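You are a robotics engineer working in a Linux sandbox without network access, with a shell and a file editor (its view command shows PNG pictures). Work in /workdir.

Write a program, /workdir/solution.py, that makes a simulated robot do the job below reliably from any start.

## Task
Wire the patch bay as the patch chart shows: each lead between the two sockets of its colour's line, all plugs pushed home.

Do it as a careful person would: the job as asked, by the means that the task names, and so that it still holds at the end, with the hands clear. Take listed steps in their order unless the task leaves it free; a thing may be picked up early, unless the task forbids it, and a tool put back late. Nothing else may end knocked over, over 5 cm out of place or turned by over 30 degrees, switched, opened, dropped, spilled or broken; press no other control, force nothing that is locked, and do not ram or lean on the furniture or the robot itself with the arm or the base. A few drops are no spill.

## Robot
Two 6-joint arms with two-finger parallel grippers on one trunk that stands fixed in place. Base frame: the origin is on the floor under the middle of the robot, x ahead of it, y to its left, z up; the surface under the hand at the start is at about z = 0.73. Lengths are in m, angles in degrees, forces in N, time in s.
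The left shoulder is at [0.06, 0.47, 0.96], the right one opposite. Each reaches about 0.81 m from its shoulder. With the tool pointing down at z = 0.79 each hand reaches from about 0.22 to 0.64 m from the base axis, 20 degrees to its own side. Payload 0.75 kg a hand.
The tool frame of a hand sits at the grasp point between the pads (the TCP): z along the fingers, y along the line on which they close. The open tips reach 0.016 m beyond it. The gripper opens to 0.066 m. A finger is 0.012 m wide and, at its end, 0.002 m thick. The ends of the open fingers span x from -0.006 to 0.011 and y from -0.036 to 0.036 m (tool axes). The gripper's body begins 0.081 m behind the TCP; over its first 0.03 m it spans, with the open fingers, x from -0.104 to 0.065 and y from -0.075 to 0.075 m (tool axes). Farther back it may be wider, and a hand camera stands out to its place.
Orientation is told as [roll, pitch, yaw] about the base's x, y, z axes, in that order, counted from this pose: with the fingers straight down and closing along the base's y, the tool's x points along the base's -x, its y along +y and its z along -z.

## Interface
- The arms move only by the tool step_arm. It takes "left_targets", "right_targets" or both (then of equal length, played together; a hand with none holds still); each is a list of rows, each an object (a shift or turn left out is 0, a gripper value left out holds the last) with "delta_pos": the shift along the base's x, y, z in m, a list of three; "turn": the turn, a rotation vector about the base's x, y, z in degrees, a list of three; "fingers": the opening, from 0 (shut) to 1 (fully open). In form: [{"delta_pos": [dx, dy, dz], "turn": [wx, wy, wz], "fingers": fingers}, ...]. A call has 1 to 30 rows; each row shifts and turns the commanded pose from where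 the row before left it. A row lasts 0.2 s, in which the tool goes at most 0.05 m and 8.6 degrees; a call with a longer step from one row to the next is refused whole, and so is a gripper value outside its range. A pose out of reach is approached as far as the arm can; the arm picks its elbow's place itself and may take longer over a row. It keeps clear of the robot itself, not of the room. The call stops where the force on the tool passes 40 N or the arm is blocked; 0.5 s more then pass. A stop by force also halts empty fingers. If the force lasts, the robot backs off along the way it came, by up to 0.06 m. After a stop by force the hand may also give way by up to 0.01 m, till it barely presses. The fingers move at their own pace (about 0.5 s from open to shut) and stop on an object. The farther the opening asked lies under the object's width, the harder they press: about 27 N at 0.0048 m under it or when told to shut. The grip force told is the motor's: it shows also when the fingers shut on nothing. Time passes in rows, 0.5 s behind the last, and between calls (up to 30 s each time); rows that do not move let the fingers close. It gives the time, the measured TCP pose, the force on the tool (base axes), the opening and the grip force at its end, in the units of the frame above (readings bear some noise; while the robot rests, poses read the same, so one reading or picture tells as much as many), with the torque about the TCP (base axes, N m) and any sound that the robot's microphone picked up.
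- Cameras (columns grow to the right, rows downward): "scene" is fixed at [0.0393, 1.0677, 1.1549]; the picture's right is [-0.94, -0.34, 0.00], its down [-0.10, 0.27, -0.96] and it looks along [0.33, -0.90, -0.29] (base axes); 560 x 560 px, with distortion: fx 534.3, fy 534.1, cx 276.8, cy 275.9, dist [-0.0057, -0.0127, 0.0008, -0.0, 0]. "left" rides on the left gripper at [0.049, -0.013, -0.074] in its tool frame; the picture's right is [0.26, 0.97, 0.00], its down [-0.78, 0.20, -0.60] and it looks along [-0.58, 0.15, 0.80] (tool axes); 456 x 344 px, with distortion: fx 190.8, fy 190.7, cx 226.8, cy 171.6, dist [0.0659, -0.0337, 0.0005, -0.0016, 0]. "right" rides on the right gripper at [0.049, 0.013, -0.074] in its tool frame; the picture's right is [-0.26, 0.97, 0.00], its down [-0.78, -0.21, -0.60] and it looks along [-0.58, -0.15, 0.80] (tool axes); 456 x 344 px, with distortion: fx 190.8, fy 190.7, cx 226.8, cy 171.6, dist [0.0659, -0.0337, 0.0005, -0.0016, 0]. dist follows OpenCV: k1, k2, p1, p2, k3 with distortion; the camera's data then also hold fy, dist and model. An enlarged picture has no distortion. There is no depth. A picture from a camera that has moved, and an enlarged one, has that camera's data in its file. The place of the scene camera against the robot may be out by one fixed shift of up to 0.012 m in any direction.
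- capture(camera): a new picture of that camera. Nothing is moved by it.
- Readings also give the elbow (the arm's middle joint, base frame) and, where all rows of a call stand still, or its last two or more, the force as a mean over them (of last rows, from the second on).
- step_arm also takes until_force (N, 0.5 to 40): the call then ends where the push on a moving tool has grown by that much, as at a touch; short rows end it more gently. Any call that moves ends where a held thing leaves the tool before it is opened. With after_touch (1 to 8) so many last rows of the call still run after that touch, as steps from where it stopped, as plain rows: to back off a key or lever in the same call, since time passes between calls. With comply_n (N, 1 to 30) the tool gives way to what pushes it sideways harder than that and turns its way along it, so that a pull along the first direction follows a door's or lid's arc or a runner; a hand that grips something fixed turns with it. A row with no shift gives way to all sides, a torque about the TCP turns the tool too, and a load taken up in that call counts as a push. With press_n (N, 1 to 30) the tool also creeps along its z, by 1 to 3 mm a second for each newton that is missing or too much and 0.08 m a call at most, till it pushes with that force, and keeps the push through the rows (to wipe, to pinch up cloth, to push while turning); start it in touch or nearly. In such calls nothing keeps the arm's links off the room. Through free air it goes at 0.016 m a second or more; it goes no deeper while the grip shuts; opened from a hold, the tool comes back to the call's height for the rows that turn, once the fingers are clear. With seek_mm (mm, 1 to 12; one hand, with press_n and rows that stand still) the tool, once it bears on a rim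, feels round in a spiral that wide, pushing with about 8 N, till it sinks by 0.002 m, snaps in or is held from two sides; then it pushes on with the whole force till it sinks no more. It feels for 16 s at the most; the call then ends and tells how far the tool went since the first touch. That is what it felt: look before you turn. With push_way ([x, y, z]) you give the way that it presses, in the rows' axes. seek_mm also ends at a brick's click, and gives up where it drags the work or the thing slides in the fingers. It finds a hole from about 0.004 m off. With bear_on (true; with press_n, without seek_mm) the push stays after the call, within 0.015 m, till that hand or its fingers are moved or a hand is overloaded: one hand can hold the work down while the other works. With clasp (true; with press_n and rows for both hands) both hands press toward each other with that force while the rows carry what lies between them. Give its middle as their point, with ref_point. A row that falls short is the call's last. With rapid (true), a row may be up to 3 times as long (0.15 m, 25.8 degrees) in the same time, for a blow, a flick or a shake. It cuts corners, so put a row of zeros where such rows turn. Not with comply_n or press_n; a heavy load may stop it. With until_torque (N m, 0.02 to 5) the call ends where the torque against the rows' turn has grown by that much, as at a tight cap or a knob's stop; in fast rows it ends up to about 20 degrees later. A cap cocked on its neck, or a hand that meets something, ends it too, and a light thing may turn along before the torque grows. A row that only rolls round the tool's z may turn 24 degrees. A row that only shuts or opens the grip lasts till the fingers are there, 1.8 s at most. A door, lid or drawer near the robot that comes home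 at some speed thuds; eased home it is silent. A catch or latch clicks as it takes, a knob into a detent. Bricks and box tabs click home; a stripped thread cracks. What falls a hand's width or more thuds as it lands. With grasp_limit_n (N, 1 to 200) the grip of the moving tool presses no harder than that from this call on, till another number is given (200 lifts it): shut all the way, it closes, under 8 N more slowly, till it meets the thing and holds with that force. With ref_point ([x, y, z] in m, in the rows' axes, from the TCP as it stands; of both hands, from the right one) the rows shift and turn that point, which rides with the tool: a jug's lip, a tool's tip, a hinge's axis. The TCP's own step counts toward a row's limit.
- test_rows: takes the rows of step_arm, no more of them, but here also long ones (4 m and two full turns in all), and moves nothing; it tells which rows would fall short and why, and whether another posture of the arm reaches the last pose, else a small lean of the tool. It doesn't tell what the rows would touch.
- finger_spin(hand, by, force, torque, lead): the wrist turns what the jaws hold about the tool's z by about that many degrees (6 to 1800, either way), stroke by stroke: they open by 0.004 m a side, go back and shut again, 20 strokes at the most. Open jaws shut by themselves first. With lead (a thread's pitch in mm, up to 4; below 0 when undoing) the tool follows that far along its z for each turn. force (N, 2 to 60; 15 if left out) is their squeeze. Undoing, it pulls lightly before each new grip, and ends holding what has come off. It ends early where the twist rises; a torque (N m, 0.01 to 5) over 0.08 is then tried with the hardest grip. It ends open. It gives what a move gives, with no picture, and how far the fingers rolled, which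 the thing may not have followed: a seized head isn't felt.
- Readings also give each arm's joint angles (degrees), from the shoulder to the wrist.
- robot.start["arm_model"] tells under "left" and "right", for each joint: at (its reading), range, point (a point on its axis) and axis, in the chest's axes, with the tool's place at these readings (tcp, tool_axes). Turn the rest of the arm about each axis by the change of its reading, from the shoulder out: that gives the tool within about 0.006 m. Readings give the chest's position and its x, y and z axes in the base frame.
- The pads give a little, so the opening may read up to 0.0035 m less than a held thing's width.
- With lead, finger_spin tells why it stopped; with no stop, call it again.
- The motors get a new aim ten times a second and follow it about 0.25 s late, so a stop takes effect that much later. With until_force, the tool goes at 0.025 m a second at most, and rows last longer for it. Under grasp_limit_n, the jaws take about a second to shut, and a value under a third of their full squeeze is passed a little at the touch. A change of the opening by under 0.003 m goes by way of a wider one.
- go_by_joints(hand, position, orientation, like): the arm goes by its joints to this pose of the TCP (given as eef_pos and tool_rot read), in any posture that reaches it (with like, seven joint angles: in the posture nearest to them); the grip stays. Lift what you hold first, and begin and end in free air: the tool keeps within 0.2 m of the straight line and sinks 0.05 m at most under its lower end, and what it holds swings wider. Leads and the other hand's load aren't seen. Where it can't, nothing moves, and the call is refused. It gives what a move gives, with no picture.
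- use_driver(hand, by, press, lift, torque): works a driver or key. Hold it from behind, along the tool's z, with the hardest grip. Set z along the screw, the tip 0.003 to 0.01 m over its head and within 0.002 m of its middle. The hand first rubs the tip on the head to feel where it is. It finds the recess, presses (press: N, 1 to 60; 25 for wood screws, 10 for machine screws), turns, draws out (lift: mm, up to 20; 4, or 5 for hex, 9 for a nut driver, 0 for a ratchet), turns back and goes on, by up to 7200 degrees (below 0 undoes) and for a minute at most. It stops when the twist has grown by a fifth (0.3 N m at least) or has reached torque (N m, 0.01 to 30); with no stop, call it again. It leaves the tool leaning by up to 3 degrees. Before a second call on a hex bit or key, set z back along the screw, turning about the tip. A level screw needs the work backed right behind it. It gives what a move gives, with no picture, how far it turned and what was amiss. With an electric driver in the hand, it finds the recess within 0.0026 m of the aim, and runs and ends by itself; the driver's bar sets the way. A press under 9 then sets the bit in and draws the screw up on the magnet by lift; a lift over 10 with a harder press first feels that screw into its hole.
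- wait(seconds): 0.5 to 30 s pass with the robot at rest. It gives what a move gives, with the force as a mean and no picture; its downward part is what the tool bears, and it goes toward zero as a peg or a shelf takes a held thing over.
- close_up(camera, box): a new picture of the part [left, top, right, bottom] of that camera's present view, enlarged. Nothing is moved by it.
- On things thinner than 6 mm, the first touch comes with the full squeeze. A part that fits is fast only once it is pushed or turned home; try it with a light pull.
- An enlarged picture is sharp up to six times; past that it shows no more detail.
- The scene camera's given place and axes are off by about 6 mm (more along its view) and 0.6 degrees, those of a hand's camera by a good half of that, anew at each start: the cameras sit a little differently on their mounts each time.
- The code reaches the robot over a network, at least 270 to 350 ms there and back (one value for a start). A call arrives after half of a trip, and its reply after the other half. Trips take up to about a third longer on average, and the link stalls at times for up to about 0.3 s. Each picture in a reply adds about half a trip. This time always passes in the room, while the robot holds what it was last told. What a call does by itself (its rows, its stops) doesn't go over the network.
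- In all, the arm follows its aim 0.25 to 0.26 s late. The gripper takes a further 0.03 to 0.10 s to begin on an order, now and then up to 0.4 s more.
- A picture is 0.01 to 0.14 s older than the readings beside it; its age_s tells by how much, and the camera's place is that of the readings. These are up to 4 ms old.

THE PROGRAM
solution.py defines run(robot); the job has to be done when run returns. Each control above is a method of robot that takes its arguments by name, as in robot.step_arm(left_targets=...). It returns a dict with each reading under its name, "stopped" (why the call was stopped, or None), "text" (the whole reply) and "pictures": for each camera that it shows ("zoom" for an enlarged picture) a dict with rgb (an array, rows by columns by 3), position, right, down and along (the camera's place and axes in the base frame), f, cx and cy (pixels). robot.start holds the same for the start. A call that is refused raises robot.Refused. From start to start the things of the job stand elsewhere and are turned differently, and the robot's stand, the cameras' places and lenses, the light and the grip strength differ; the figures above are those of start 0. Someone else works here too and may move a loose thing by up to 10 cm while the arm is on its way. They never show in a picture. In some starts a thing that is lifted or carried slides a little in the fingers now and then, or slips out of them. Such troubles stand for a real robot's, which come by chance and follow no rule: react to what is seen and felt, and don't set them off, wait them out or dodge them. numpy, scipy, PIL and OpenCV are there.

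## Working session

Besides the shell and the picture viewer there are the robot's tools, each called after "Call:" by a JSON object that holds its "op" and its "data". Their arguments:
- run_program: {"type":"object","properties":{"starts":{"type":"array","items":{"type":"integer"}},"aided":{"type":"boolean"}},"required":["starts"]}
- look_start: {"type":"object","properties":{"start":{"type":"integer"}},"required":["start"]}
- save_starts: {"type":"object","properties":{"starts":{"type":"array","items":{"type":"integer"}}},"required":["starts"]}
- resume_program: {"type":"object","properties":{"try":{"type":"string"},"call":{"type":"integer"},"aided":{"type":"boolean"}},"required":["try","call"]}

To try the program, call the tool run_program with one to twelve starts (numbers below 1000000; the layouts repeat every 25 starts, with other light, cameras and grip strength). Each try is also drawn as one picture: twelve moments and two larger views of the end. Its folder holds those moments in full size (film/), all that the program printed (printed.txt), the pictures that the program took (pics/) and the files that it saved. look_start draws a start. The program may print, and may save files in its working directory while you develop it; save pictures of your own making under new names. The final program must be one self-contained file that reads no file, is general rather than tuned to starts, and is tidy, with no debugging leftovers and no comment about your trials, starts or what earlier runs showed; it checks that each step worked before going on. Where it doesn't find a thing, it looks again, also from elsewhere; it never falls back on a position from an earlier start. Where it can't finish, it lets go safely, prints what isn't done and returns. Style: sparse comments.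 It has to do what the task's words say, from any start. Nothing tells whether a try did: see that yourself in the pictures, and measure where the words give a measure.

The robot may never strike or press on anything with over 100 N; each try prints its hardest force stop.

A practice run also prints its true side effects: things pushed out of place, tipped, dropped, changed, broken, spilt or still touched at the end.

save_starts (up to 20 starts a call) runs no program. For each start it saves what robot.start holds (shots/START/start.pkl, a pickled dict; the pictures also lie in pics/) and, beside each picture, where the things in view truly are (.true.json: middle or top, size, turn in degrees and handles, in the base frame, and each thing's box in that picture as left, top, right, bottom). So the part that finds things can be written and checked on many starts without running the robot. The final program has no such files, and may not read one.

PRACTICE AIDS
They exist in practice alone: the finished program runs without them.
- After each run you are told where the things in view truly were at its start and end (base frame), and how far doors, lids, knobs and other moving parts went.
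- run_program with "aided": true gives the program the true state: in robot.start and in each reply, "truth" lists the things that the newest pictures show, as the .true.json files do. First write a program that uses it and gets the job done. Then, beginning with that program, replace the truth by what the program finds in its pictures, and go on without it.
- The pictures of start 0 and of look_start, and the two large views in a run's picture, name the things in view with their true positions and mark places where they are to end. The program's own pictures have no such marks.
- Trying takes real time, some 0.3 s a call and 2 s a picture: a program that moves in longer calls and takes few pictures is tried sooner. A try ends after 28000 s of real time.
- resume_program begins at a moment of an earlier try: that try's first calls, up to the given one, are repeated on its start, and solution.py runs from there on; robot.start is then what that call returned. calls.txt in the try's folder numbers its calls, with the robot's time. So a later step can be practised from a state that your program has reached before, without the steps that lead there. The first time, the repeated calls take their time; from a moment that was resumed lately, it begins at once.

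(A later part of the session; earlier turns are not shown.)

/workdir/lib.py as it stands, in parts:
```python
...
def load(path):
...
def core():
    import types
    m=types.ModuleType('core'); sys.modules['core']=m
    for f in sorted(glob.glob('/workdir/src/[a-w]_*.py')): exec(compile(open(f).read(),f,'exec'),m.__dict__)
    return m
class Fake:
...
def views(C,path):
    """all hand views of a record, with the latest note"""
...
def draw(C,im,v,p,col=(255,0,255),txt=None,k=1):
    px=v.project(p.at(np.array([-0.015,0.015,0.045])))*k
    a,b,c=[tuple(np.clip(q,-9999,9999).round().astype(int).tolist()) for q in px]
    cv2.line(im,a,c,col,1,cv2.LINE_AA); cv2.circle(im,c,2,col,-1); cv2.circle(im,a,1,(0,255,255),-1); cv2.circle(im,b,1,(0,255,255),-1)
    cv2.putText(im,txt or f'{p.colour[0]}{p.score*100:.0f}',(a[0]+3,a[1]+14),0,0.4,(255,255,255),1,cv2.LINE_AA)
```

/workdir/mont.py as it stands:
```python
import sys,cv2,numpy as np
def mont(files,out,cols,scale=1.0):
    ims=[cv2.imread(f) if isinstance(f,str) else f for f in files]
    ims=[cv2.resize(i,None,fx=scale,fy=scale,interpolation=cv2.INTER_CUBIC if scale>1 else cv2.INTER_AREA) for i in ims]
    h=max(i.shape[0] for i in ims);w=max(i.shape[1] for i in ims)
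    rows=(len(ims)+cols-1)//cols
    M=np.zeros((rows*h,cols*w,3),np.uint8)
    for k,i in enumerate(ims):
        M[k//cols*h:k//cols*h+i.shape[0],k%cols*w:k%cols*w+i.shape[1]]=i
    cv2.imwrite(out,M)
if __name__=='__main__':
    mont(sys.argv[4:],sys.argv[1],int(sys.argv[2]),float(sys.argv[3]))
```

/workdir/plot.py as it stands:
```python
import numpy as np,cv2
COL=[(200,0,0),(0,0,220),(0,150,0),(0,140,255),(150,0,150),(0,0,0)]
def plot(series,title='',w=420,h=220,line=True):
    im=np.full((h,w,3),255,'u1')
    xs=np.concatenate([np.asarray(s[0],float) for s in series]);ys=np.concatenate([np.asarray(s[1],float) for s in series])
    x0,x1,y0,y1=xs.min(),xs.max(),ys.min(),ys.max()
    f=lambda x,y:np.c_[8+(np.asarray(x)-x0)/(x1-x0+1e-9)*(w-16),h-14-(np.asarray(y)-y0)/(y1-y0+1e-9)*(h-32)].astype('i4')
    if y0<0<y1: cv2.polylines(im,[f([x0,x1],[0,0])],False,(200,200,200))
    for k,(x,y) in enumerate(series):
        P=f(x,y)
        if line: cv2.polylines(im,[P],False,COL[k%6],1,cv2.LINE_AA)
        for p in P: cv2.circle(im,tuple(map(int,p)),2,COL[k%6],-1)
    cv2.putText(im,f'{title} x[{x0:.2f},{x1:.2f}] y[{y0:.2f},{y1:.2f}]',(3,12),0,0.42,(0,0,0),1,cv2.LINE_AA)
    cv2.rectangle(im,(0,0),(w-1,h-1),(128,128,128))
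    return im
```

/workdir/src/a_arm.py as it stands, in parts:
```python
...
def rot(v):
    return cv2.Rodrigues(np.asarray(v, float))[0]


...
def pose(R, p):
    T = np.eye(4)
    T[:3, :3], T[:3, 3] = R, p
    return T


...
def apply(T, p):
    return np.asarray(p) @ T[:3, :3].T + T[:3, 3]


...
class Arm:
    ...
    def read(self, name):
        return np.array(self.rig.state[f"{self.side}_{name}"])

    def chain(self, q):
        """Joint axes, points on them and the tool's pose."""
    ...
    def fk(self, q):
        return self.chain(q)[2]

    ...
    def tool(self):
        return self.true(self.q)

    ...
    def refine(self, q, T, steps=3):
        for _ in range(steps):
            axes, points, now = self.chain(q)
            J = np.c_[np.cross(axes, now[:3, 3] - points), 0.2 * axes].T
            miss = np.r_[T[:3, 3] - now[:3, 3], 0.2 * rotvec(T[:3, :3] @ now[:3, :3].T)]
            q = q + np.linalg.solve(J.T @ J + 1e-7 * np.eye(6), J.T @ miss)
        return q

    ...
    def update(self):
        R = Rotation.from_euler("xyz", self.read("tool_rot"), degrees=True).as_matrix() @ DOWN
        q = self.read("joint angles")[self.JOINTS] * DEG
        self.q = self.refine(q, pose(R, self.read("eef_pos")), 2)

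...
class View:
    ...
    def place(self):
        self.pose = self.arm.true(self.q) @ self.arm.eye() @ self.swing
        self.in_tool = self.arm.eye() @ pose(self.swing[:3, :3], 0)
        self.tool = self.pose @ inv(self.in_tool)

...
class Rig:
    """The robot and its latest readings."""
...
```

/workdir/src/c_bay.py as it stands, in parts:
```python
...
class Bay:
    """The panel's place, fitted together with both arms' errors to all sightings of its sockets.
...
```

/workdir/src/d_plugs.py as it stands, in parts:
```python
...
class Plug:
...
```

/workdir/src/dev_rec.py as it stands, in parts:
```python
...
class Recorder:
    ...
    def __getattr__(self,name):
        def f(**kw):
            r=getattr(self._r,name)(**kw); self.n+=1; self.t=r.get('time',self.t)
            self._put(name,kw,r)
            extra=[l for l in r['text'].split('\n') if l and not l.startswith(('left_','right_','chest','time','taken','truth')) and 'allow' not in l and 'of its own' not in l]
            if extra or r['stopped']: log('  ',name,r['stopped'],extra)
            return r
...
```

Call:
{"op": "run_program", "data": {"starts": [0,2,9,20]}}

```text
start 0: the program ran to its end; ended at 272 s after 155 calls; force stops 3, the hardest at 40 N; side effects: none; picture: runs/008_start0/film.png
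truly, at the start (base frame, m): red patch lead middle [0.402, 0.295, 0.74]; red patch plug middle [0.413, 0.196, 0.737], turned 175.0 degrees; red patch plug middle [0.37, 0.2, 0.737], turned 175.0 degrees; yellow patch lead middle [0.259, -0.247, 0.733]; yellow patch plug middle [0.233, -0.149, 0.737], turned 2.0 degrees; yellow patch plug middle [0.277, -0.148, 0.737], turned 2.0 degrees; green patch lead middle [0.422, 0.383, 0.733]; green patch plug middle [0.466, 0.293, 0.737], turned -166.0 degrees; green patch plug middle [0.424, 0.282, 0.737], turned -166.0 degrees; blue patch lead middle [0.347, -0.229, 0.733]; blue patch plug middle [0.343, -0.128, 0.737], turned -10.0 degrees; blue patch plug middle [0.386, -0.135, 0.737], turned -10.0 degrees; orange patch lead middle [0.318, 0.306, 0.733]; orange patch plug middle [0.314, 0.205, 0.737], turned 165.0 degrees; orange patch plug middle [0.272, 0.216, 0.737], turned 165.0 degrees; white patch lead middle [0.392, 0.105, 0.733]
truly, at the end (base frame, m): red patch lead middle [0.346, 0.132, 0.743]; red patch plug middle [0.422, 0.21, 0.737], turned -53.0 degrees; red patch plug middle [0.451, 0.114, 0.766], turned -90.0 degrees; yellow patch lead middle [0.259, -0.247, 0.733]; yellow patch plug middle [0.233, -0.149, 0.737], turned 2.0 degrees; yellow patch plug middle [0.277, -0.148, 0.737], turned 2.0 degrees; green patch lead middle [0.326, 0.093, 0.763]; green patch plug middle [0.44, 0.048, 0.766], turned -90.0 degrees; green patch plug middle [0.35, 0.203, 0.737], turned 158.0 degrees; blue patch lead middle [0.347, -0.229, 0.733]; blue patch plug middle [0.343, -0.128, 0.737], turned -10.0 degrees; blue patch plug middle [0.386, -0.135, 0.737], turned -10.0 degrees; orange patch lead middle [0.316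, 0.295, 0.733]; orange patch plug middle [0.303, 0.199, 0.737], turned 160.0 degrees; orange patch plug middle [0.284, 0.2, 0.737], turned 172.0 degrees; white patch lead middle [0.352, 0.093, 0.744]

start 2: the program ran to its end; ended at 243 s after 138 calls; force stops 6, the hardest at 40 N; side effects: none; picture: runs/008_start2/film.png
truly, at the start (base frame, m): red patch lead middle [0.402, 0.135, 0.733]; red patch plug middle [0.435, 0.039, 0.737], turned -174.0 degrees; red patch plug middle [0.391, 0.034, 0.737], turned -174.0 degrees; yellow patch lead middle [0.305, -0.378, 0.733]; yellow patch plug middle [0.288, -0.278, 0.737], turned -3.0 degrees; yellow patch plug middle [0.332, -0.281, 0.737], turned -3.0 degrees; green patch lead middle [0.498, 0.228, 0.733]; green patch plug middle [0.509, 0.127, 0.737], turned 174.0 degrees; green patch plug middle [0.465, 0.132, 0.737], turned 174.0 degrees; blue patch lead middle [0.468, -0.301, 0.733]; blue patch plug middle [0.407, -0.22, 0.737], turned 24.0 degrees; blue patch plug middle [0.447, -0.202, 0.737], turned 24.0 degrees; orange patch lead middle [0.277, 0.196, 0.733]; orange patch plug middle [0.336, 0.114, 0.737], turned -157.0 degrees; orange patch plug middle [0.295, 0.097, 0.737], turned -157.0 degrees; white patch lead middle [0.325, 0.05, 0.733]
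truly, at the end (base frame, m): red patch lead middle [0.453, 0.014, 0.75]; red patch plug middle [0.486, 0.05, 0.737], turned -10.0 degrees; yellow patch lead middle [0.305, -0.378, 0.733]; yellow patch plug middle [0.288, -0.278, 0.737], turned -3.0 degrees; yellow patch plug middle [0.332, -0.281, 0.737], turned -3.0 degrees; green patch lead middle [0.489, 0.237, 0.733]; green patch plug middle [0.522, 0.143, 0.737], turned -175.0 degrees; green patch plug middle [0.466, 0.133, 0.737], turned 178.0 degrees; blue patch lead middle [0.344, -0.021, 0.733]; blue patch plug middle [0.459, 0.011, 0.74], turned -86.0 degrees; blue patch plug middle [0.394, -0.129, 0.737], turned -143.0 degrees; orange patch plug middle [0.336, 0.114, 0.737], turned -157.0 degrees; orange patch plug middle [0.298, 0.098, 0.742], turned -156.0 degrees; white patch lead middle [0.385, -0.048, 0.743]; white patch plug middle [0.452, -0.088, 0.737], turned -123.0 degrees; white patch plug middle [0.482, -0.075, 0.766], turned -90.0 degrees

start 9: the program ran to its end; ended at 272 s after 170 calls; force stops 5, the hardest at 40 N; side effects: none; picture: runs/008_start9/film.png
truly, at the start (base frame, m): red patch lead middle [0.41, 0.264, 0.733]; red patch plug middle [0.436, 0.166, 0.737], turned -178.0 degrees; red patch plug middle [0.392, 0.165, 0.737], turned -178.0 degrees; yellow patch lead middle [0.311, -0.323, 0.733]; yellow patch plug middle [0.287, -0.225, 0.737], turned 1.0 degrees; yellow patch plug middle [0.331, -0.224, 0.737], turned 1.0 degrees; green patch lead middle [0.501, 0.283, 0.733]; green patch plug middle [0.516, 0.183, 0.737], turned 176.0 degrees; green patch plug middle [0.472, 0.186, 0.737], turned 176.0 degrees; blue patch lead middle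 [0.395, -0.323, 0.733]; blue patch plug middle [0.364, -0.227, 0.737], turned 5.0 degrees; blue patch plug middle [0.408, -0.223, 0.737], turned 5.0 degrees; orange patch lead middle [0.281, 0.247, 0.733]; orange patch plug middle [0.336, 0.163, 0.737], turned -159.0 degrees; orange patch plug middle [0.295, 0.147, 0.737], turned -159.0 degrees; white patch lead middle [0.365, -0.002, 0.733]
truly, at the end (base frame, m): red patch lead middle [0.339, 0.029, 0.739]; red patch plug middle [0.425, 0.067, 0.737], turned -76.0 degrees; red patch plug middle [0.381, 0.112, 0.737], turned -20.0 degrees; yellow patch lead middle [0.316, -0.315, 0.733]; yellow patch plug middle [0.287, -0.225, 0.737], turned 1.0 degrees; yellow patch plug middle [0.335, -0.209, 0.737], turned 0.0 degrees; green patch lead middle [0.319, -0.037, 0.737]; green patch plug middle [0.339, 0.088, 0.737], turned -17.0 degrees; green patch plug middle [0.44, -0.074, 0.737], turned -97.0 degrees; blue patch lead middle [0.381, -0.302, 0.733]; blue patch plug middle [0.378, -0.199, 0.737], turned -8.0 degrees; blue patch plug middle [0.397, -0.21, 0.737], turned 3.0 degrees; orange patch lead middle [0.28, 0.247, 0.733]; orange patch plug middle [0.336, 0.162, 0.737], turned -158.0 degrees; orange patch plug middle [0.295, 0.147, 0.737], turned -159.0 degrees; white patch lead middle [0.364, 0.029, 0.734]

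start 20: the program ran to its end; ended at 264 s after 142 calls; force stops 2, the hardest at 40 N; side effects: none; picture: runs/008_start20/film.png
truly, at the start (base frame, m): red patch lead middle [0.452, 0.362, 0.737]; red patch plug middle [0.454, 0.265, 0.738], turned 8.0 degrees; red patch plug middle [0.385, 0.299, 0.737], turned -53.0 degrees; yellow patch lead middle [0.331, -0.328, 0.733]; yellow patch plug middle [0.314, -0.227, 0.737], turned -1.0 degrees; yellow patch plug middle [0.356, -0.231, 0.737], turned -2.0 degrees; green patch lead middle [0.42, 0.219, 0.733]; green patch plug middle [0.412, 0.155, 0.737], turned -163.0 degrees; green patch plug middle [0.37, 0.142, 0.737], turned -163.0 degrees; blue patch lead middle [0.434, -0.309, 0.737]; blue patch plug middle [0.421, -0.213, 0.737], turned -166.0 degrees; blue patch plug middle [0.463, -0.22, 0.739], turned 155.0 degrees; orange patch lead middle [0.341, 0.341, 0.733]; orange patch plug middle [0.34, 0.239, 0.737], turned 168.0 degrees; orange patch plug middle [0.297, 0.25, 0.737], turned 166.0 degrees; white patch lead middle [0.353, 0.001, 0.733]
truly, at the end (base frame, m): red patch lead middle [0.351, 0.07, 0.737]; red patch plug middle [0.437, 0.043, 0.738], turned 83.0 degrees; red patch plug middle [0.425, 0.006, 0.737], turned 42.0 degrees; yellow patch lead middle [0.331, -0.328, 0.733]; yellow patch plug middle [0.314, -0.227, 0.737], turned -1.0 degrees; yellow patch plug middle [0.356, -0.231, 0.737], turned -2.0 degrees; green patch lead middle [0.372, 0.058, 0.741]; green patch plug middle [0.434, 0.103, 0.737], turned -28.0 degrees; green patch plug middle [0.453, 0.002, 0.741], turned -74.0 degrees; blue patch lead middle [0.434, -0.309, 0.737]; blue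 patch plug middle [0.421, -0.213, 0.737], turned -166.0 degrees; blue patch plug middle [0.463, -0.22, 0.739], turned 155.0 degrees; orange patch lead middle [0.341, 0.341, 0.733]; orange patch plug middle [0.34, 0.239, 0.737], turned 168.0 degrees; orange patch plug middle [0.297, 0.25, 0.737], turned 166.0 degrees; white patch lead middle [0.358, 0.047, 0.736]
```

```bash
cd /workdir; cut -c1-250 runs/008_start0/log.txt | grep -v "seen\| cal "
```

```text
[54 t=91.5] {'red': (2, 8), 'orange': (7, 12), 'yellow': (0, 9), 'green': (4, 10), 'blue': (1, 11), 'purple': (5, 15), 'white': (3, 13)} [[ 0.8658 -0.0078  0.5003  0.5986]
 [ 0.0077  1.      0.0023  0.4541]
 [-0.5003  0.0019  0.8658  0.9042]
 [ 0.      0.      0.      1.    ]]
[55 t=96.6] red [0.413  0.2082 0.737 ] -95 0.89
[55 t=96.6] red [0.3693 0.2122 0.737 ] -95 0.87
[55 t=96.6] orange [0.273  0.2297 0.737 ] -104 0.69
[55 t=96.6] orange [0.315  0.2175 0.737 ] -104 0.66
[55 t=96.6] yellow [ 0.237  -0.1605  0.737 ] 91 0.86
[55 t=96.6] yellow [ 0.28   -0.1585  0.737 ] 92 0.75
[55 t=96.6] green [0.4618 0.305  0.737 ] -75 0.79
[55 t=96.6] green [0.42   0.2937 0.737 ] -75 0.75
[55 t=96.6] blue [ 0.3453 -0.1383  0.737 ] 79 0.89
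[55 t=96.6] blue [ 0.3888 -0.1473  0.737 ] 81 0.83
[55 t=96.6] purple [ 0.505  -0.1663  0.737 ] 69 0.84
[55 t=96.6] purple [ 0.547  -0.1813  0.737 ] 73 0.81
[55 t=96.6] white [0.3593 0.0212 0.737 ] -94 0.79
[55 t=96.6] white [0.4028 0.0165 0.737 ] -95 0.78
[55 t=96.6] ===== red left 0 0
[57 t=100.7] hover [-0.75 -0.25  0.  ] 0.4999999999999716 0.9029685
[59 t=102.6] hover [0. 0. 0.] 0.0 0.8983817
[60 t=105.0] above [-1.1606 -0.9247  8.0478]
[60 t=105.0] above F [-3.9  4.7  4.2] Tq [ 0.06  0.04 -0.02] open 0.0301 0.2
[62 t=106.6] down [ 0.1066 -1.7995 -0.5006]
[62 t=106.6] down F [-5.1  3.5  6.7] Tq [ 0.12  0.15 -0.09] open 0.03 0.2
[64 t=108.5] shut [-2.9912 -2.0255 -0.7089]
[64 t=108.5] shut F [-7.5  4.3  9.3] Tq [0.06 0.25 0.01] open 0.0121 26.8
[64 t=108.5] held [4.8745 2.8845 9.3263] [-0.9259  0.0058  0.3777]
[66 t=110.6] lifted F [-1.  -0.5 -4.9] Tq [-0.04 -0.03  0.06] open 0.0121 26.7
[67 t=110.6] in hand [-2.     1.375] 0.25 0.696171203719245
[70 t=117.0] standoff F [-6.3  6.9  2.8] Tq [0.08 0.02 0.09] open 0.012 26.4 tip [-10.5377  -0.184   -0.1903] ax [0.5296 0.2877]
[70 t=117.0] in hand [-1.  1.] 2.25 0.8259454366895888
[70 t=117.0] sockets None
[72 t=118.8] standoff F [-6.5  7.   2.9] Tq [-0.03 -0.02  0.06] open 0.012 27.2 tip [-3.8839 -2.0338 -0.8337] ax [ 0.1116 -0.104 ]
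[72 t=118.8] in hand [-1.5  2. ] 1.2500000000000002 0.8252151793903775
[72 t=118.8] sockets None
[74 t=128.1]    step_arm stopped in row 2 (left hand): it sank and bears again, or is held from two sides; the commanded pose is now the measured one ['the left tool went since the first touch: [0.0098, 0.0019, -0.0036]', 'stopped in row 2 (left hand
[74 t=128.1] seek F [ 1.5 -1.1  1.3] Tq [-0.05 -0.06  0.02] open 0.0121 27.0 tip [ 9.1518 -1.7879 -7.7847] ax [-0.7872 -2.6608]
[76 t=130.1] rest F [ 1.5 -1.9  1.4] Tq [ 0.11  0.12 -0.02] open 0.0121 26.9 tip [ 9.1596 -1.6109 -7.6782] ax [-0.6869 -2.6573]
[77 t=141.8]    step_arm stopped in row 2 (left hand): the force on the tool passed its limit at 40 N (the readings are from after the stop); the commanded pose is now the measured one ['the left tool went since the first touch: [0.0224, -0.0004, 0.0
[77 t=141.8] seek2 F [-0.4 -0.8  2.3] Tq [ 0.02 -0.6   0.25] open 0.0121 26.8 tip [30.8208 -1.6916 -3.833 ] ax [-0.6326 -6.4207]
[79 t=143.5]    step_arm None ['stops so far: 1, the hardest at 40 N']
[79 t=143.5] opened F [-0.1 -1.9  1. ] Tq [ 0.14 -0.05  0.09] open 0.0223 0.3 tip [30.5862 -3.3368 -3.9574] ax [-0.9065 -6.4183]
[80 t=145.2]    step_arm None ['stops so far: 1, the hardest at 40 N']
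[80 t=145.2] away F [ 7.3 -8.  -4. ] Tq [-0.01 -0.06 -0.11] open 0.0223 0.2 tip [10.399  -4.3072 47.2223] ax [-1.129  -6.2733]
[82 t=148.4]    step_arm None ['stops so far: 1, the hardest at 40 N']
[82 t=148.4] ===== white left 10 0
[83 t=152.3]    step_arm None ['stops so far: 1, the hardest at 40 N']
[84 t=152.3] hover [ 0. -2.  0.] 0.75 0.81677294
[85 t=154.1]    step_arm None ['stops so far: 1, the hardest at 40 N']
[86 t=154.1] hover [0.5 0.  0. ] 0.0 0.83434165
[87 t=156.3]    step_arm None ['stops so far: 1, the hardest at 40 N']
[87 t=156.3] above [-1.3601 -3.9849 10.6979]
[87 t=156.3] above F [-0.2 -0.9  3. ] Tq [0.05 0.06 0.02] open 0.0302 0.1
[89 t=158.2]    step_arm None ['stops so far: 1, the hardest at 40 N']
[89 t=158.2] down [-0.6186 -3.5298  2.8493]
[89 t=158.2] down F [-2.6  1.6  8. ] Tq [ 0.06 -0.03 -0.05] open 0.0302 0.6
[91 t=160.0]    step_arm None ['stops so far: 1, the hardest at 40 N']
[91 t=160.0] shut [-1.7504 -3.1819  1.2248]
[91 t=160.0] shut F [-2.8  3.1  7.9] Tq [ 0.18  0.16 -0.01] open 0.0123 26.5
[91 t=160.0] held [ 6.695   1.3646 12.1724] [-0.9239 -0.0008  0.3826]
[93 t=161.9]    step_arm None ['stops so far: 1, the hardest at 40 N']
[93 t=161.9] lifted F [-0.8 -0.8 -6. ] Tq [-0.08 -0.03 -0.03] open 0.0123 26.6
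[94 t=161.9] in hand [-1.25  0.75] 1.5 0.5339670729637146
[95 t=166.2]    step_arm None ['stops so far: 1, the hardest at 40 N']
[96 t=167.4]    step_arm None ['stops so far: 1, the hardest at 40 N']
[97 t=167.4] standoff F [-5.8  7.6  2.8] Tq [ 0.12 -0.03  0.08] open 0.0123 27.1 tip [-11.0308   1.8868  -0.2028] ax [0.8085 0.4658]
[97 t=167.4] in hand [-0.5   -0.625] 1.2500000000000002 0.7596584759818183
[97 t=167.4] sockets None
[98 t=169.1]    step_arm None ['stops so far: 1, the hardest at 40 N']
[99 t=169.1] standoff F [-6.7  7.2  2.8] Tq [ 0.13 -0.04  0.08] open 0.0123 27.0 tip [-5.92   -0.6684 -0.7891] ax [-0.374  -0.0563]
[99 t=169.1] in hand [-1.5  0.5] 0.5 0.726020118660397
[99 t=169.1] sockets None
[101 t=171.4]    step_arm None ['stops so far: 1, the hardest at 40 N']
[101 t=171.4] push0 F [-7.1  7.3  1.9] Tq [-0.07 -0.06  0.04] open 0.0123 27.0 tip [ 1.8453 -1.7918 -0.6632] ax [-0.4213 -0.0456]
[102 t=172.6]    step_arm None ['stops so far: 1, the hardest at 40 N']
[102 t=172.6] push1 F [-12.1  11.5   6.4] Tq [-0.06 -0.16  0.19] open 0.0123 26.9 tip [ 3.3147 -2.4683 -1.878 ] ax [-0.3997 -0.4706]
[103 t=173.8]    step_arm None ['stops so far: 1, the hardest at 40 N']
[103 t=173.8] push2 F [-10.4  10.1   2.5] Tq [0.01 0.05 0.11] open 0.0123 27.5 tip [ 9.9154 -1.6665 -5.9003] ax [-0.1116 -0.9971]
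[104 t=175.1]    step_arm None ['stops so far: 1, the hardest at 40 N']
[104 t=175.1] push3 F [-19.   16.9   7.8] Tq [-0.12 -0.16  0.17] open 0.0123 26.9 tip [10.8746 -1.6917 -7.0814] ax [ 0.0528 -1.5208]
[105 t=176.3]    step_arm None ['stops so far: 1, the hardest at 40 N']
[105 t=176.3] push4 F [-24.1  20.3  10.3] Tq [-0.16 -0.09  0.29] open 0.0124 27.2 tip [11.8036 -2.3496 -9.9525] ax [-0.116  -2.3529]
[107 t=178.2]    step_arm None ['stops so far: 1, the hardest at 40 N']
[107 t=178.2] rest F [-24.1  19.6   9.3] Tq [-0.17 -0.1   0.31] open 0.0124 27.2 tip [ 12.0939  -2.2975 -10.4227] ax [ 0.0288 -2.4526]
[108 t=196.8]    step_arm stopped in row 2 (left hand): the force on the tool passed its limit at 40 N (the readings are from after the stop); the commanded pose is now the measured one ['the left tool went since the first touch: [0.0208, 0.0013, 0.0
[108 t=196.8] seek2 F [ 1.6 -4.9  2.5] Tq [ 0.08 -0.61  0.43] open 0.0121 26.8 tip [31.8324 -2.4487 -3.8501] ax [-1.7799 -4.8097]
[110 t=198.5]    step_arm None ['stops so far: 2, the hardest at 40 N']
[110 t=198.5] opened F [ 3.9 -5.3 -0.8] Tq [0.1  0.03 0.11] open 0.0223 0.1 tip [31.6865 -4.2505 -3.0165] ax [-2.2246 -4.5138]
[111 t=200.1]    step_arm None ['stops so far: 2, the hardest at 40 N']
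[111 t=200.1] away F [ 8.2 -9.4 -3.7] Tq [-0.02 -0.09 -0.03] open 0.0223 0.1 tip [10.3096 -3.9119 45.4067] ax [-2.4112 -4.895 ]
[113 t=203.6]    step_arm None ['stops so far: 2, the hardest at 40 N']
[113 t=203.6] purple no direct way
[113 t=203.6] ===== green left 0 0
[114 t=207.5]    step_arm None ['stops so far: 2, the hardest at 40 N']
[115 t=207.5] hover [-0.75  1.75  0.  ] 0.0 0.7585012
[116 t=209.3]    step_arm None ['stops so far: 2, the hardest at 40 N']
[117 t=209.3] hover [ 1.   -1.25  0.  ] -1.5000000000000142 0.79245526
[118 t=211.5]    step_arm None ['stops so far: 2, the hardest at 40 N']
[118 t=211.5] above [ 0.8314 -1.6932  9.0871]
[118 t=211.5] above F [-6.   2.4  4.1] Tq [0.04 0.13 0.  ] open 0.0305 0.1
[120 t=213.4]    step_arm None ['stops so far: 2, the hardest at 40 N']
[120 t=213.4] down [-0.0543 -1.3164 -1.4513]
[120 t=213.4] down F [-6.6  1.2  6.3] Tq [ 0.01  0.17 -0.08] open 0.0308 0.3
[122 t=215.1]    step_arm None ['stops so far: 2, the hardest at 40 N']
[122 t=215.1] shut [-0.9573 -2.7174 -1.4861]
[122 t=215.1] shut F [-6.3  2.2  7.1] Tq [ 0.03  0.23 -0.02] open 0.0124 27.0
[122 t=215.1] held [4.7422 1.5924 8.5555] [-0.925   0.0101  0.3799]
[124 t=217.0]    step_arm None ['stops so far: 2, the hardest at 40 N']
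[124 t=217.0] lifted F [-0.2 -1.4 -6.4] Tq [-0.02 -0.1  -0.02] open 0.0124 26.9
[125 t=217.0] in hand [ 0.  -0.5] -1.5 0.5034224157863193
[126 t=223.5]    step_arm None ['stops so far: 2, the hardest at 40 N']
[127 t=224.7]    step_arm None ['stops so far: 2, the hardest at 40 N']
[128 t=224.7] standoff F [-6.3  7.8  3.2] Tq [0.1  0.02 0.06] open 0.0124 27.1 tip [-12.0694  -2.6202  -1.2437] ax [-0.37    0.0672]
[128 t=224.7] in hand [-3.   2.5] 0.25 0.8298237501250373
[128 t=224.7] sockets None
[129 t=226.8]    step_arm None ['stops so far: 2, the hardest at 40 N']
[130 t=226.8] standoff F [-6.5  8.4  1.9] Tq [-0.04 -0.06  0.  ] open 0.0124 27.0 tip [-4.6126 -2.4112 -1.8263] ax [-0.3052  0.0836]
[130 t=226.8] in hand [-1.75  1.75] 0.5 0.8235761208004422
[130 t=226.8] sockets None
[132 t=232.3]    step_arm stopped in row 2 (left hand): it sank and bears again, or is held from two sides; the commanded pose is now the measured one ['the left tool went since the first touch: [0.0083, 0.0003, -0.0017]', 'stops so far: 2, the harde
[132 t=232.3] seek F [-3.   3.8  1.3] Tq [-0.05  0.04 -0.03] open 0.0125 26.8 tip [ 8.4824 -2.5826 -5.7413] ax [-0.3173 -1.8966]
[134 t=234.2]    step_arm None ['stops so far: 2, the hardest at 40 N']
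[134 t=234.2] rest F [-1.2  1.4  1.5] Tq [-0.08 -0.01 -0.07] open 0.0125 26.8 tip [ 8.4827 -2.3836 -5.643 ] ax [-0.3181 -1.8975]
[135 t=243.3]    step_arm stopped in row 2 (left hand): the force on the tool passed its limit at 40 N (the readings are from after the stop); the commanded pose is now the measured one ['the left tool went since the first touch: [0.0106, -0.0003, 0.
[135 t=243.3] seek2 F [ 1.1 -1.1  1.8] Tq [-0.07  0.05  0.02] open 0.0125 27.1 tip [18.6031 -2.4411 -3.4879] ax [-0.3908 -5.3755]
[137 t=245.0]    step_arm None ['stops so far: 3, the hardest at 40 N']
[137 t=245.0] opened F [-4.2  5.6  1.8] Tq [-0.04 -0.11 -0.06] open 0.0224 0.1 tip [18.5198 -2.0174 -3.3732] ax [-0.252  -5.3749]
[138 t=246.6]    step_arm None ['stops so far: 3, the hardest at 40 N']
[138 t=246.6] away F [  8.2 -10.9  -4.2] Tq [ 0.01 -0.09 -0.11] open 0.0224 0.1 tip [-3.4854 -2.7106 43.5056] ax [-0.5627 -5.3672]
[140 t=250.0]    step_arm None ['stops so far: 3, the hardest at 40 N']
[140 t=250.0] blue no direct way
[140 t=250.0] ===== orange left 0 -10
[141 t=254.4]    step_arm None ['stops so far: 3, the hardest at 40 N']
[142 t=254.4] hover [ -2.5  -10.25   0.  ] 1.7499999999999858 0.7799789
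[143 t=256.8]    step_arm None ['stops so far: 3, the hardest at 40 N']
[144 t=256.8] hover [0.25 0.   0.  ] 0.0 0.7834905
[145 t=259.1]    step_arm None ['stops so far: 3, the hardest at 40 N']
[145 t=259.1] above [-0.9726 -1.4586 11.0448]
[145 t=259.1] above F [ 0.1 -0.8  8.6] Tq [0.04 0.06 0.01] open 0.0304 0.1
[147 t=261.1]    step_arm None ['stops so far: 3, the hardest at 40 N']
[147 t=261.1] down [12.3663 -6.7275 11.4544]
[147 t=261.1] down F [-4.9  8.7 28.3] Tq [ 0.25  0.34 -0.16] open 0.0312 3.1
[149 t=262.9]    step_arm None ['stops so far: 3, the hardest at 40 N']
[149 t=262.9] shut [ 9.4454 -3.0431 -0.7037]
[149 t=262.9] shut F [3.4 0.2 7.1] Tq [ 0.13  0.08 -0.08] open 0.0 21.6
[149 t=262.9] held [  3.8124 -10.0456   9.6176] [-0.9246 -0.0188  0.3805]
[151 t=264.8]    step_arm None ['stops so far: 3, the hardest at 40 N']
[151 t=264.8] lifted F [ 5.4 -3.6 -5.2] Tq [-0.02 -0.08 -0.01] open 0.0 21.6
[152 t=264.8] empty
[153 t=266.7]    step_arm None ['stops so far: 3, the hardest at 40 N']
[154 t=271.0]    step_arm None ['stops so far: 3, the hardest at 40 N']
```

View /workdir/runs/008_start0/film.png

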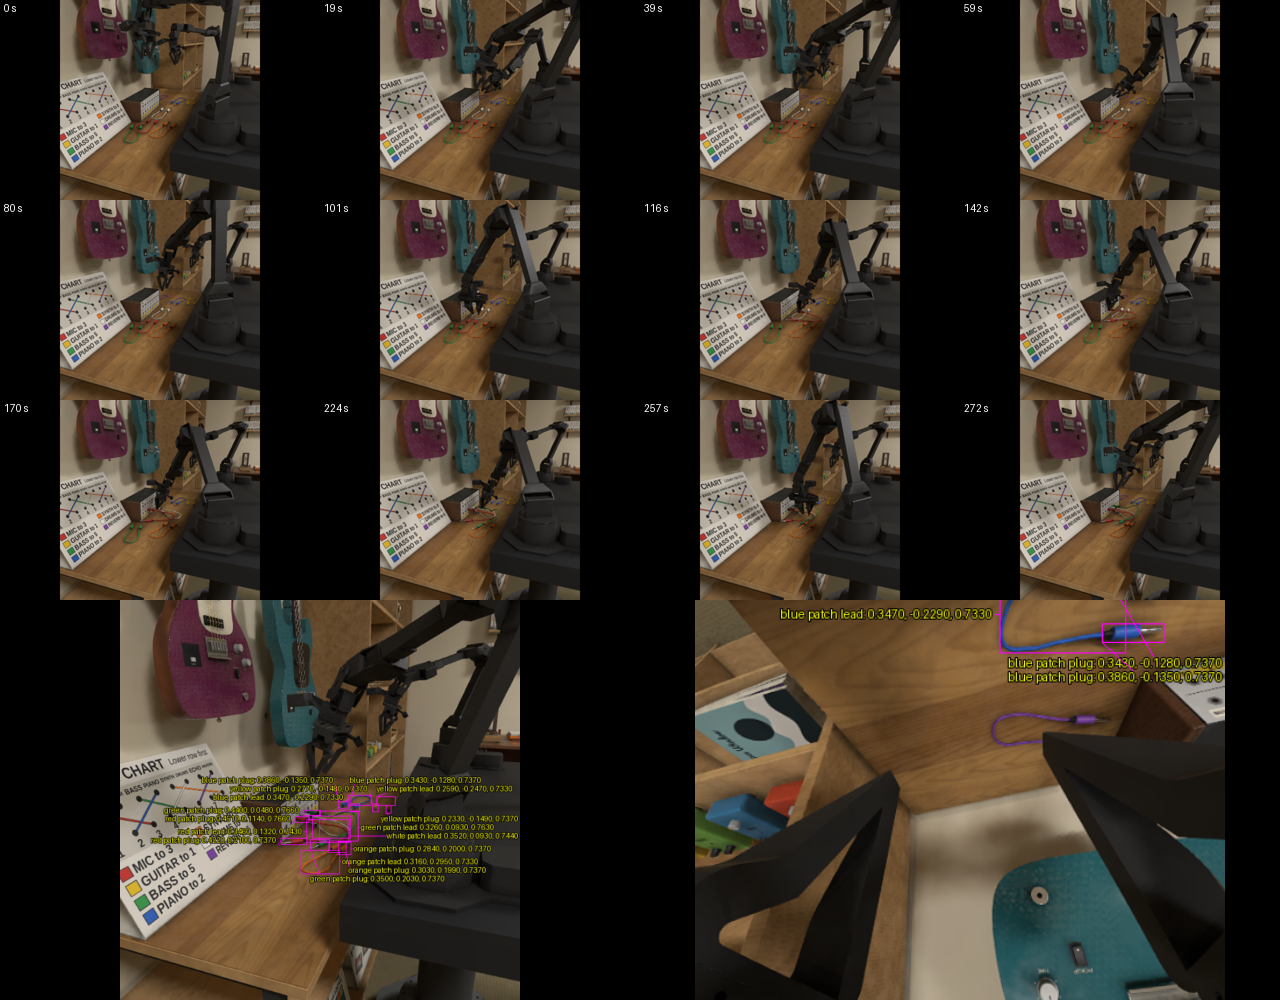

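```bash
cd /workdir && sed -i "s/'of its own' not in l\]/'of its own' not in l and not l.startswith(('stops so far','stopped in'))]/" src/dev_rec.py && cat >> lib.py <<'E'
def replay(C,path):
    """views placed with the calibration noted in the run"""
    rig,V=views(C,path); bay=C.Bay(rig)
    for e in load(path):
        if e[0]=='note' and e[1]=='calibrated':
            for a,er,w in zip(rig.arms,e[2]['errors'],e[2]['white']): a.errors=er; a.white=w
            bay.place=e[2]['place']; break
    for v in V: v.place()
    return rig,bay,V
def bright(v,g=0.75): return (255*(v.rgb[:,:,::-1]/255.)**g).astype('u1').copy()
E
cat > t19.py <<'E'
from lib import *
from mont import mont
C=core()
rig,bay,V=replay(C,'runs/008_start0/rec.pkl'); ims=[]
for v in V:
    if v.kw.get('colour')=='red':
        im=bright(v); cv2.putText(im,f'{v.n} {v.tag}',(5,15),0,0.5,(255,255,255))
        if 'held' in v.kw:
            h=C.Plug(**v.kw['held']); draw(C,im,v,C.Plug('red',C.apply(v.tool,h.centre),v.tool[:3,:3]@h.axis,0),txt=' ')
        ims.append(im)
mont(ims[1:]+[],'v/a.png',3,1.0)
E
python3 t19.py
```

```text
(no output)
```

View /workdir/v/a.png

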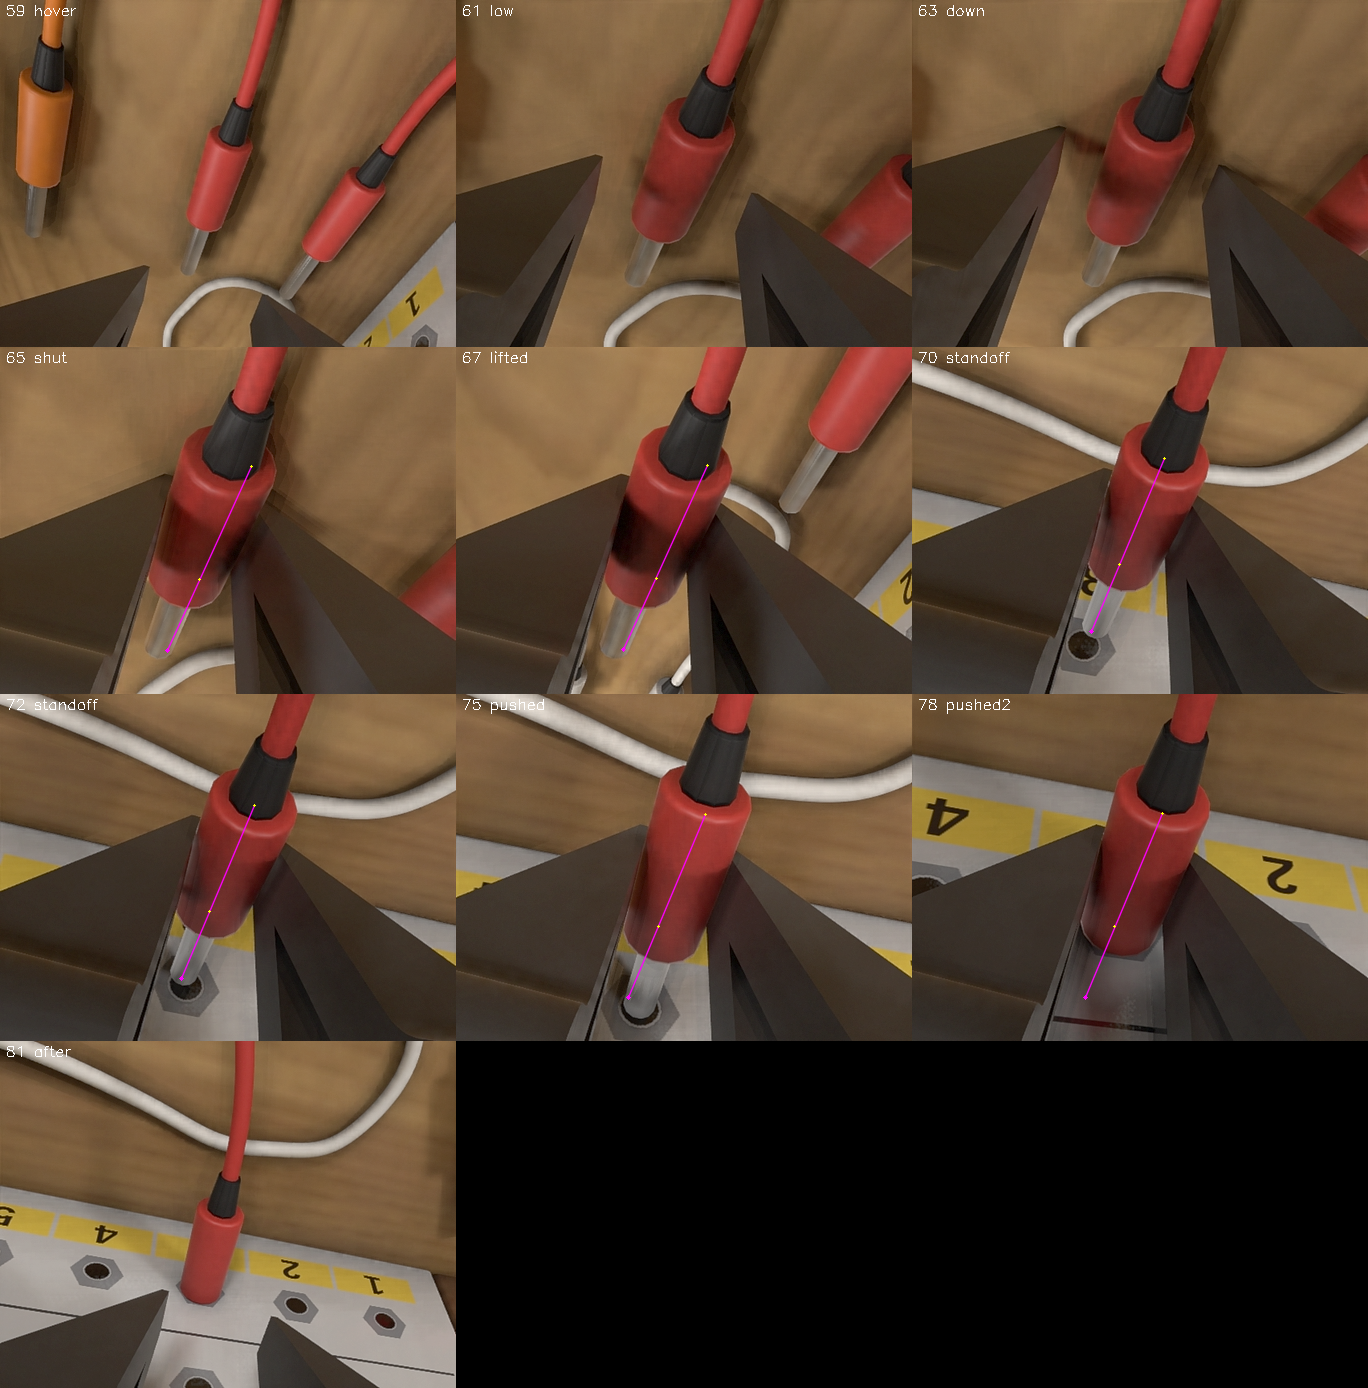

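```bash
cd /workdir && cat > t20.py <<'E'
from lib import *
C=core()
log=load('runs/008_start0/rec.pkl'); n=0
for e in log[1:]:
    if e[0]=='note': continue
    n+=1
    if n in(77,): print(e[2]['text'], [k for k in e[2] if not k.startswith(('left','right'))])
D=[]
for s in (0,2,9,20):
    log=load(f'runs/008_start{s}/rec.pkl'); rig=C.Rig(Fake(log[0][2])); cmd=[a.fk(a.q) for a in rig.arms]; n=0
    for name,args,r in log[1:]:
        if name=='note': continue
        n+=1
        if 'sound' in r['text'] or 'click' in r['text'] or 'thud' in r['text']: print(s,n,[l for l in r['text'].split('\n') if 'sound' in l or 'click' in l or 'thud' in l])
        if name!='step_arm': continue
        rig.state.update(r)
        for i,a in enumerate(rig.arms):
            a.update(); rows=args.get(a.side+'_targets')
            if not rows: continue
            for w in rows: cmd[i]=C.pose(C.rot(np.array(w.get('turn',[0,0,0]))*C.DEG)@cmd[i][:3,:3],cmd[i][:3,3]+w.get('delta_pos',[0,0,0]))
            if r['stopped'] or 'press_n' in args: cmd[i]=a.fk(a.q); continue
            qc=a.refine(a.q,cmd[i],5); ax,pt,T=a.chain(a.q); F=a.read('force'); M=a.read('wrist_torque')
            tau=-(np.cross(ax,T[:3,3]-pt)@F+ax@M)
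            D.append(np.r_[s,n,i,(qc-a.q),tau])
D=np.array(D); np.save('v/D.npy',D)
from plot import *
ims=[]
W=np.full((600,1200,3),255,'u1')
for j in range(6):
    x,y=D[:,3+j],D[:,9+j]; k=np.polyfit(x,y,1); print(j,k,np.std(y-np.polyval(k,x)),np.abs(x).max()/C.DEG,np.abs(y).max())
    for a,b,i in zip(x,y,D[:,2]): cv2.circle(W,(int(200+j%3*400+a/np.abs(x).max()*190),int(150+j//3*300-b/np.abs(y).max()*140)),2,(255,0,0) if i else (0,0,255),-1)
cv2.imwrite('v/a.png',W)
E
python3 t20.py
```

```text
time: 141.8
left_eef_pos: [0.4424, 0.1154, 0.7774]
left_tool_rot: [1.0, -14.3, 4.2]
left_force: [-0.4, -0.8, 2.3]
left_mean force: [-15.87, 9.86, 3.8]
left_wrist_torque: [0.02, -0.6, 0.25]
left_opening: 0.0121
left_finger_force: 26.8
left_joint angles: [47.3, 42.2, 0.0, 82.6, -15.9, 48.1, 61.6]
left_elbow: [0.2271, 0.2888, 1.1424]
right_eef_pos: [0.293, -0.3408, 0.972]
right_tool_rot: [1.7, -19.1, -3.4]
right_force: [0.1, 0.2, 0.9]
right_mean force: [0.09, 0.29, -0.12]
right_wrist_torque: [0.02, -0.01, -0.03]
right_opening: 0.0659
right_finger_force: 0.1
right_joint angles: [37.2, -25.2, 0.0, 133.9, -13.2, 56.2, 46.2]
right_elbow: [0.0006, -0.5133, 1.259]
left joints allow a turn about the tool's z of: [230.0, -110.0]
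the left tool went since the first touch: [0.0224, -0.0004, 0.0065]
chest position: [-0.0001, -0.0, 0.9599]
chest axes: [[1.0, 0.0, 0.0002], [0.0, 1.0, 0.0], [-0.0002, 0.0, 1.0]]
heard: snap
stops so far: 1, the hardest at 40 N
stopped in row 2 (left hand): the force on the tool passed its limit at 40 N (the readings are from after the stop); the commanded pose is now the measured one ['stopped', 'text', 'time', 'the left tool went since the first touch', 'chest position', 'chest axes', 'heard', 'stops so far', 'stopped in row 2 (left hand)', 'pictures']
0 [22.6429 -0.1148] 0.8106084697145565 2.5076880653291616 7.472459999999988
1 [37.2983 -0.2959] 1.486867740944982 2.9388092808084147 8.476069459232729
2 [66.7947 -0.1049] 2.558043065403589 5.223346233039237 9.628298532268198
3 [-0.5139 -0.0871] 0.4271000947758726 5.544403318664682 2.545982031078973
4 [-3.725  -0.4193] 2.0635169358326197 5.165636133595827 6.075736938225638
5 [ 0.871  -0.0201] 0.09067823220445595 6.214452955845041 0.35050846376620487
```

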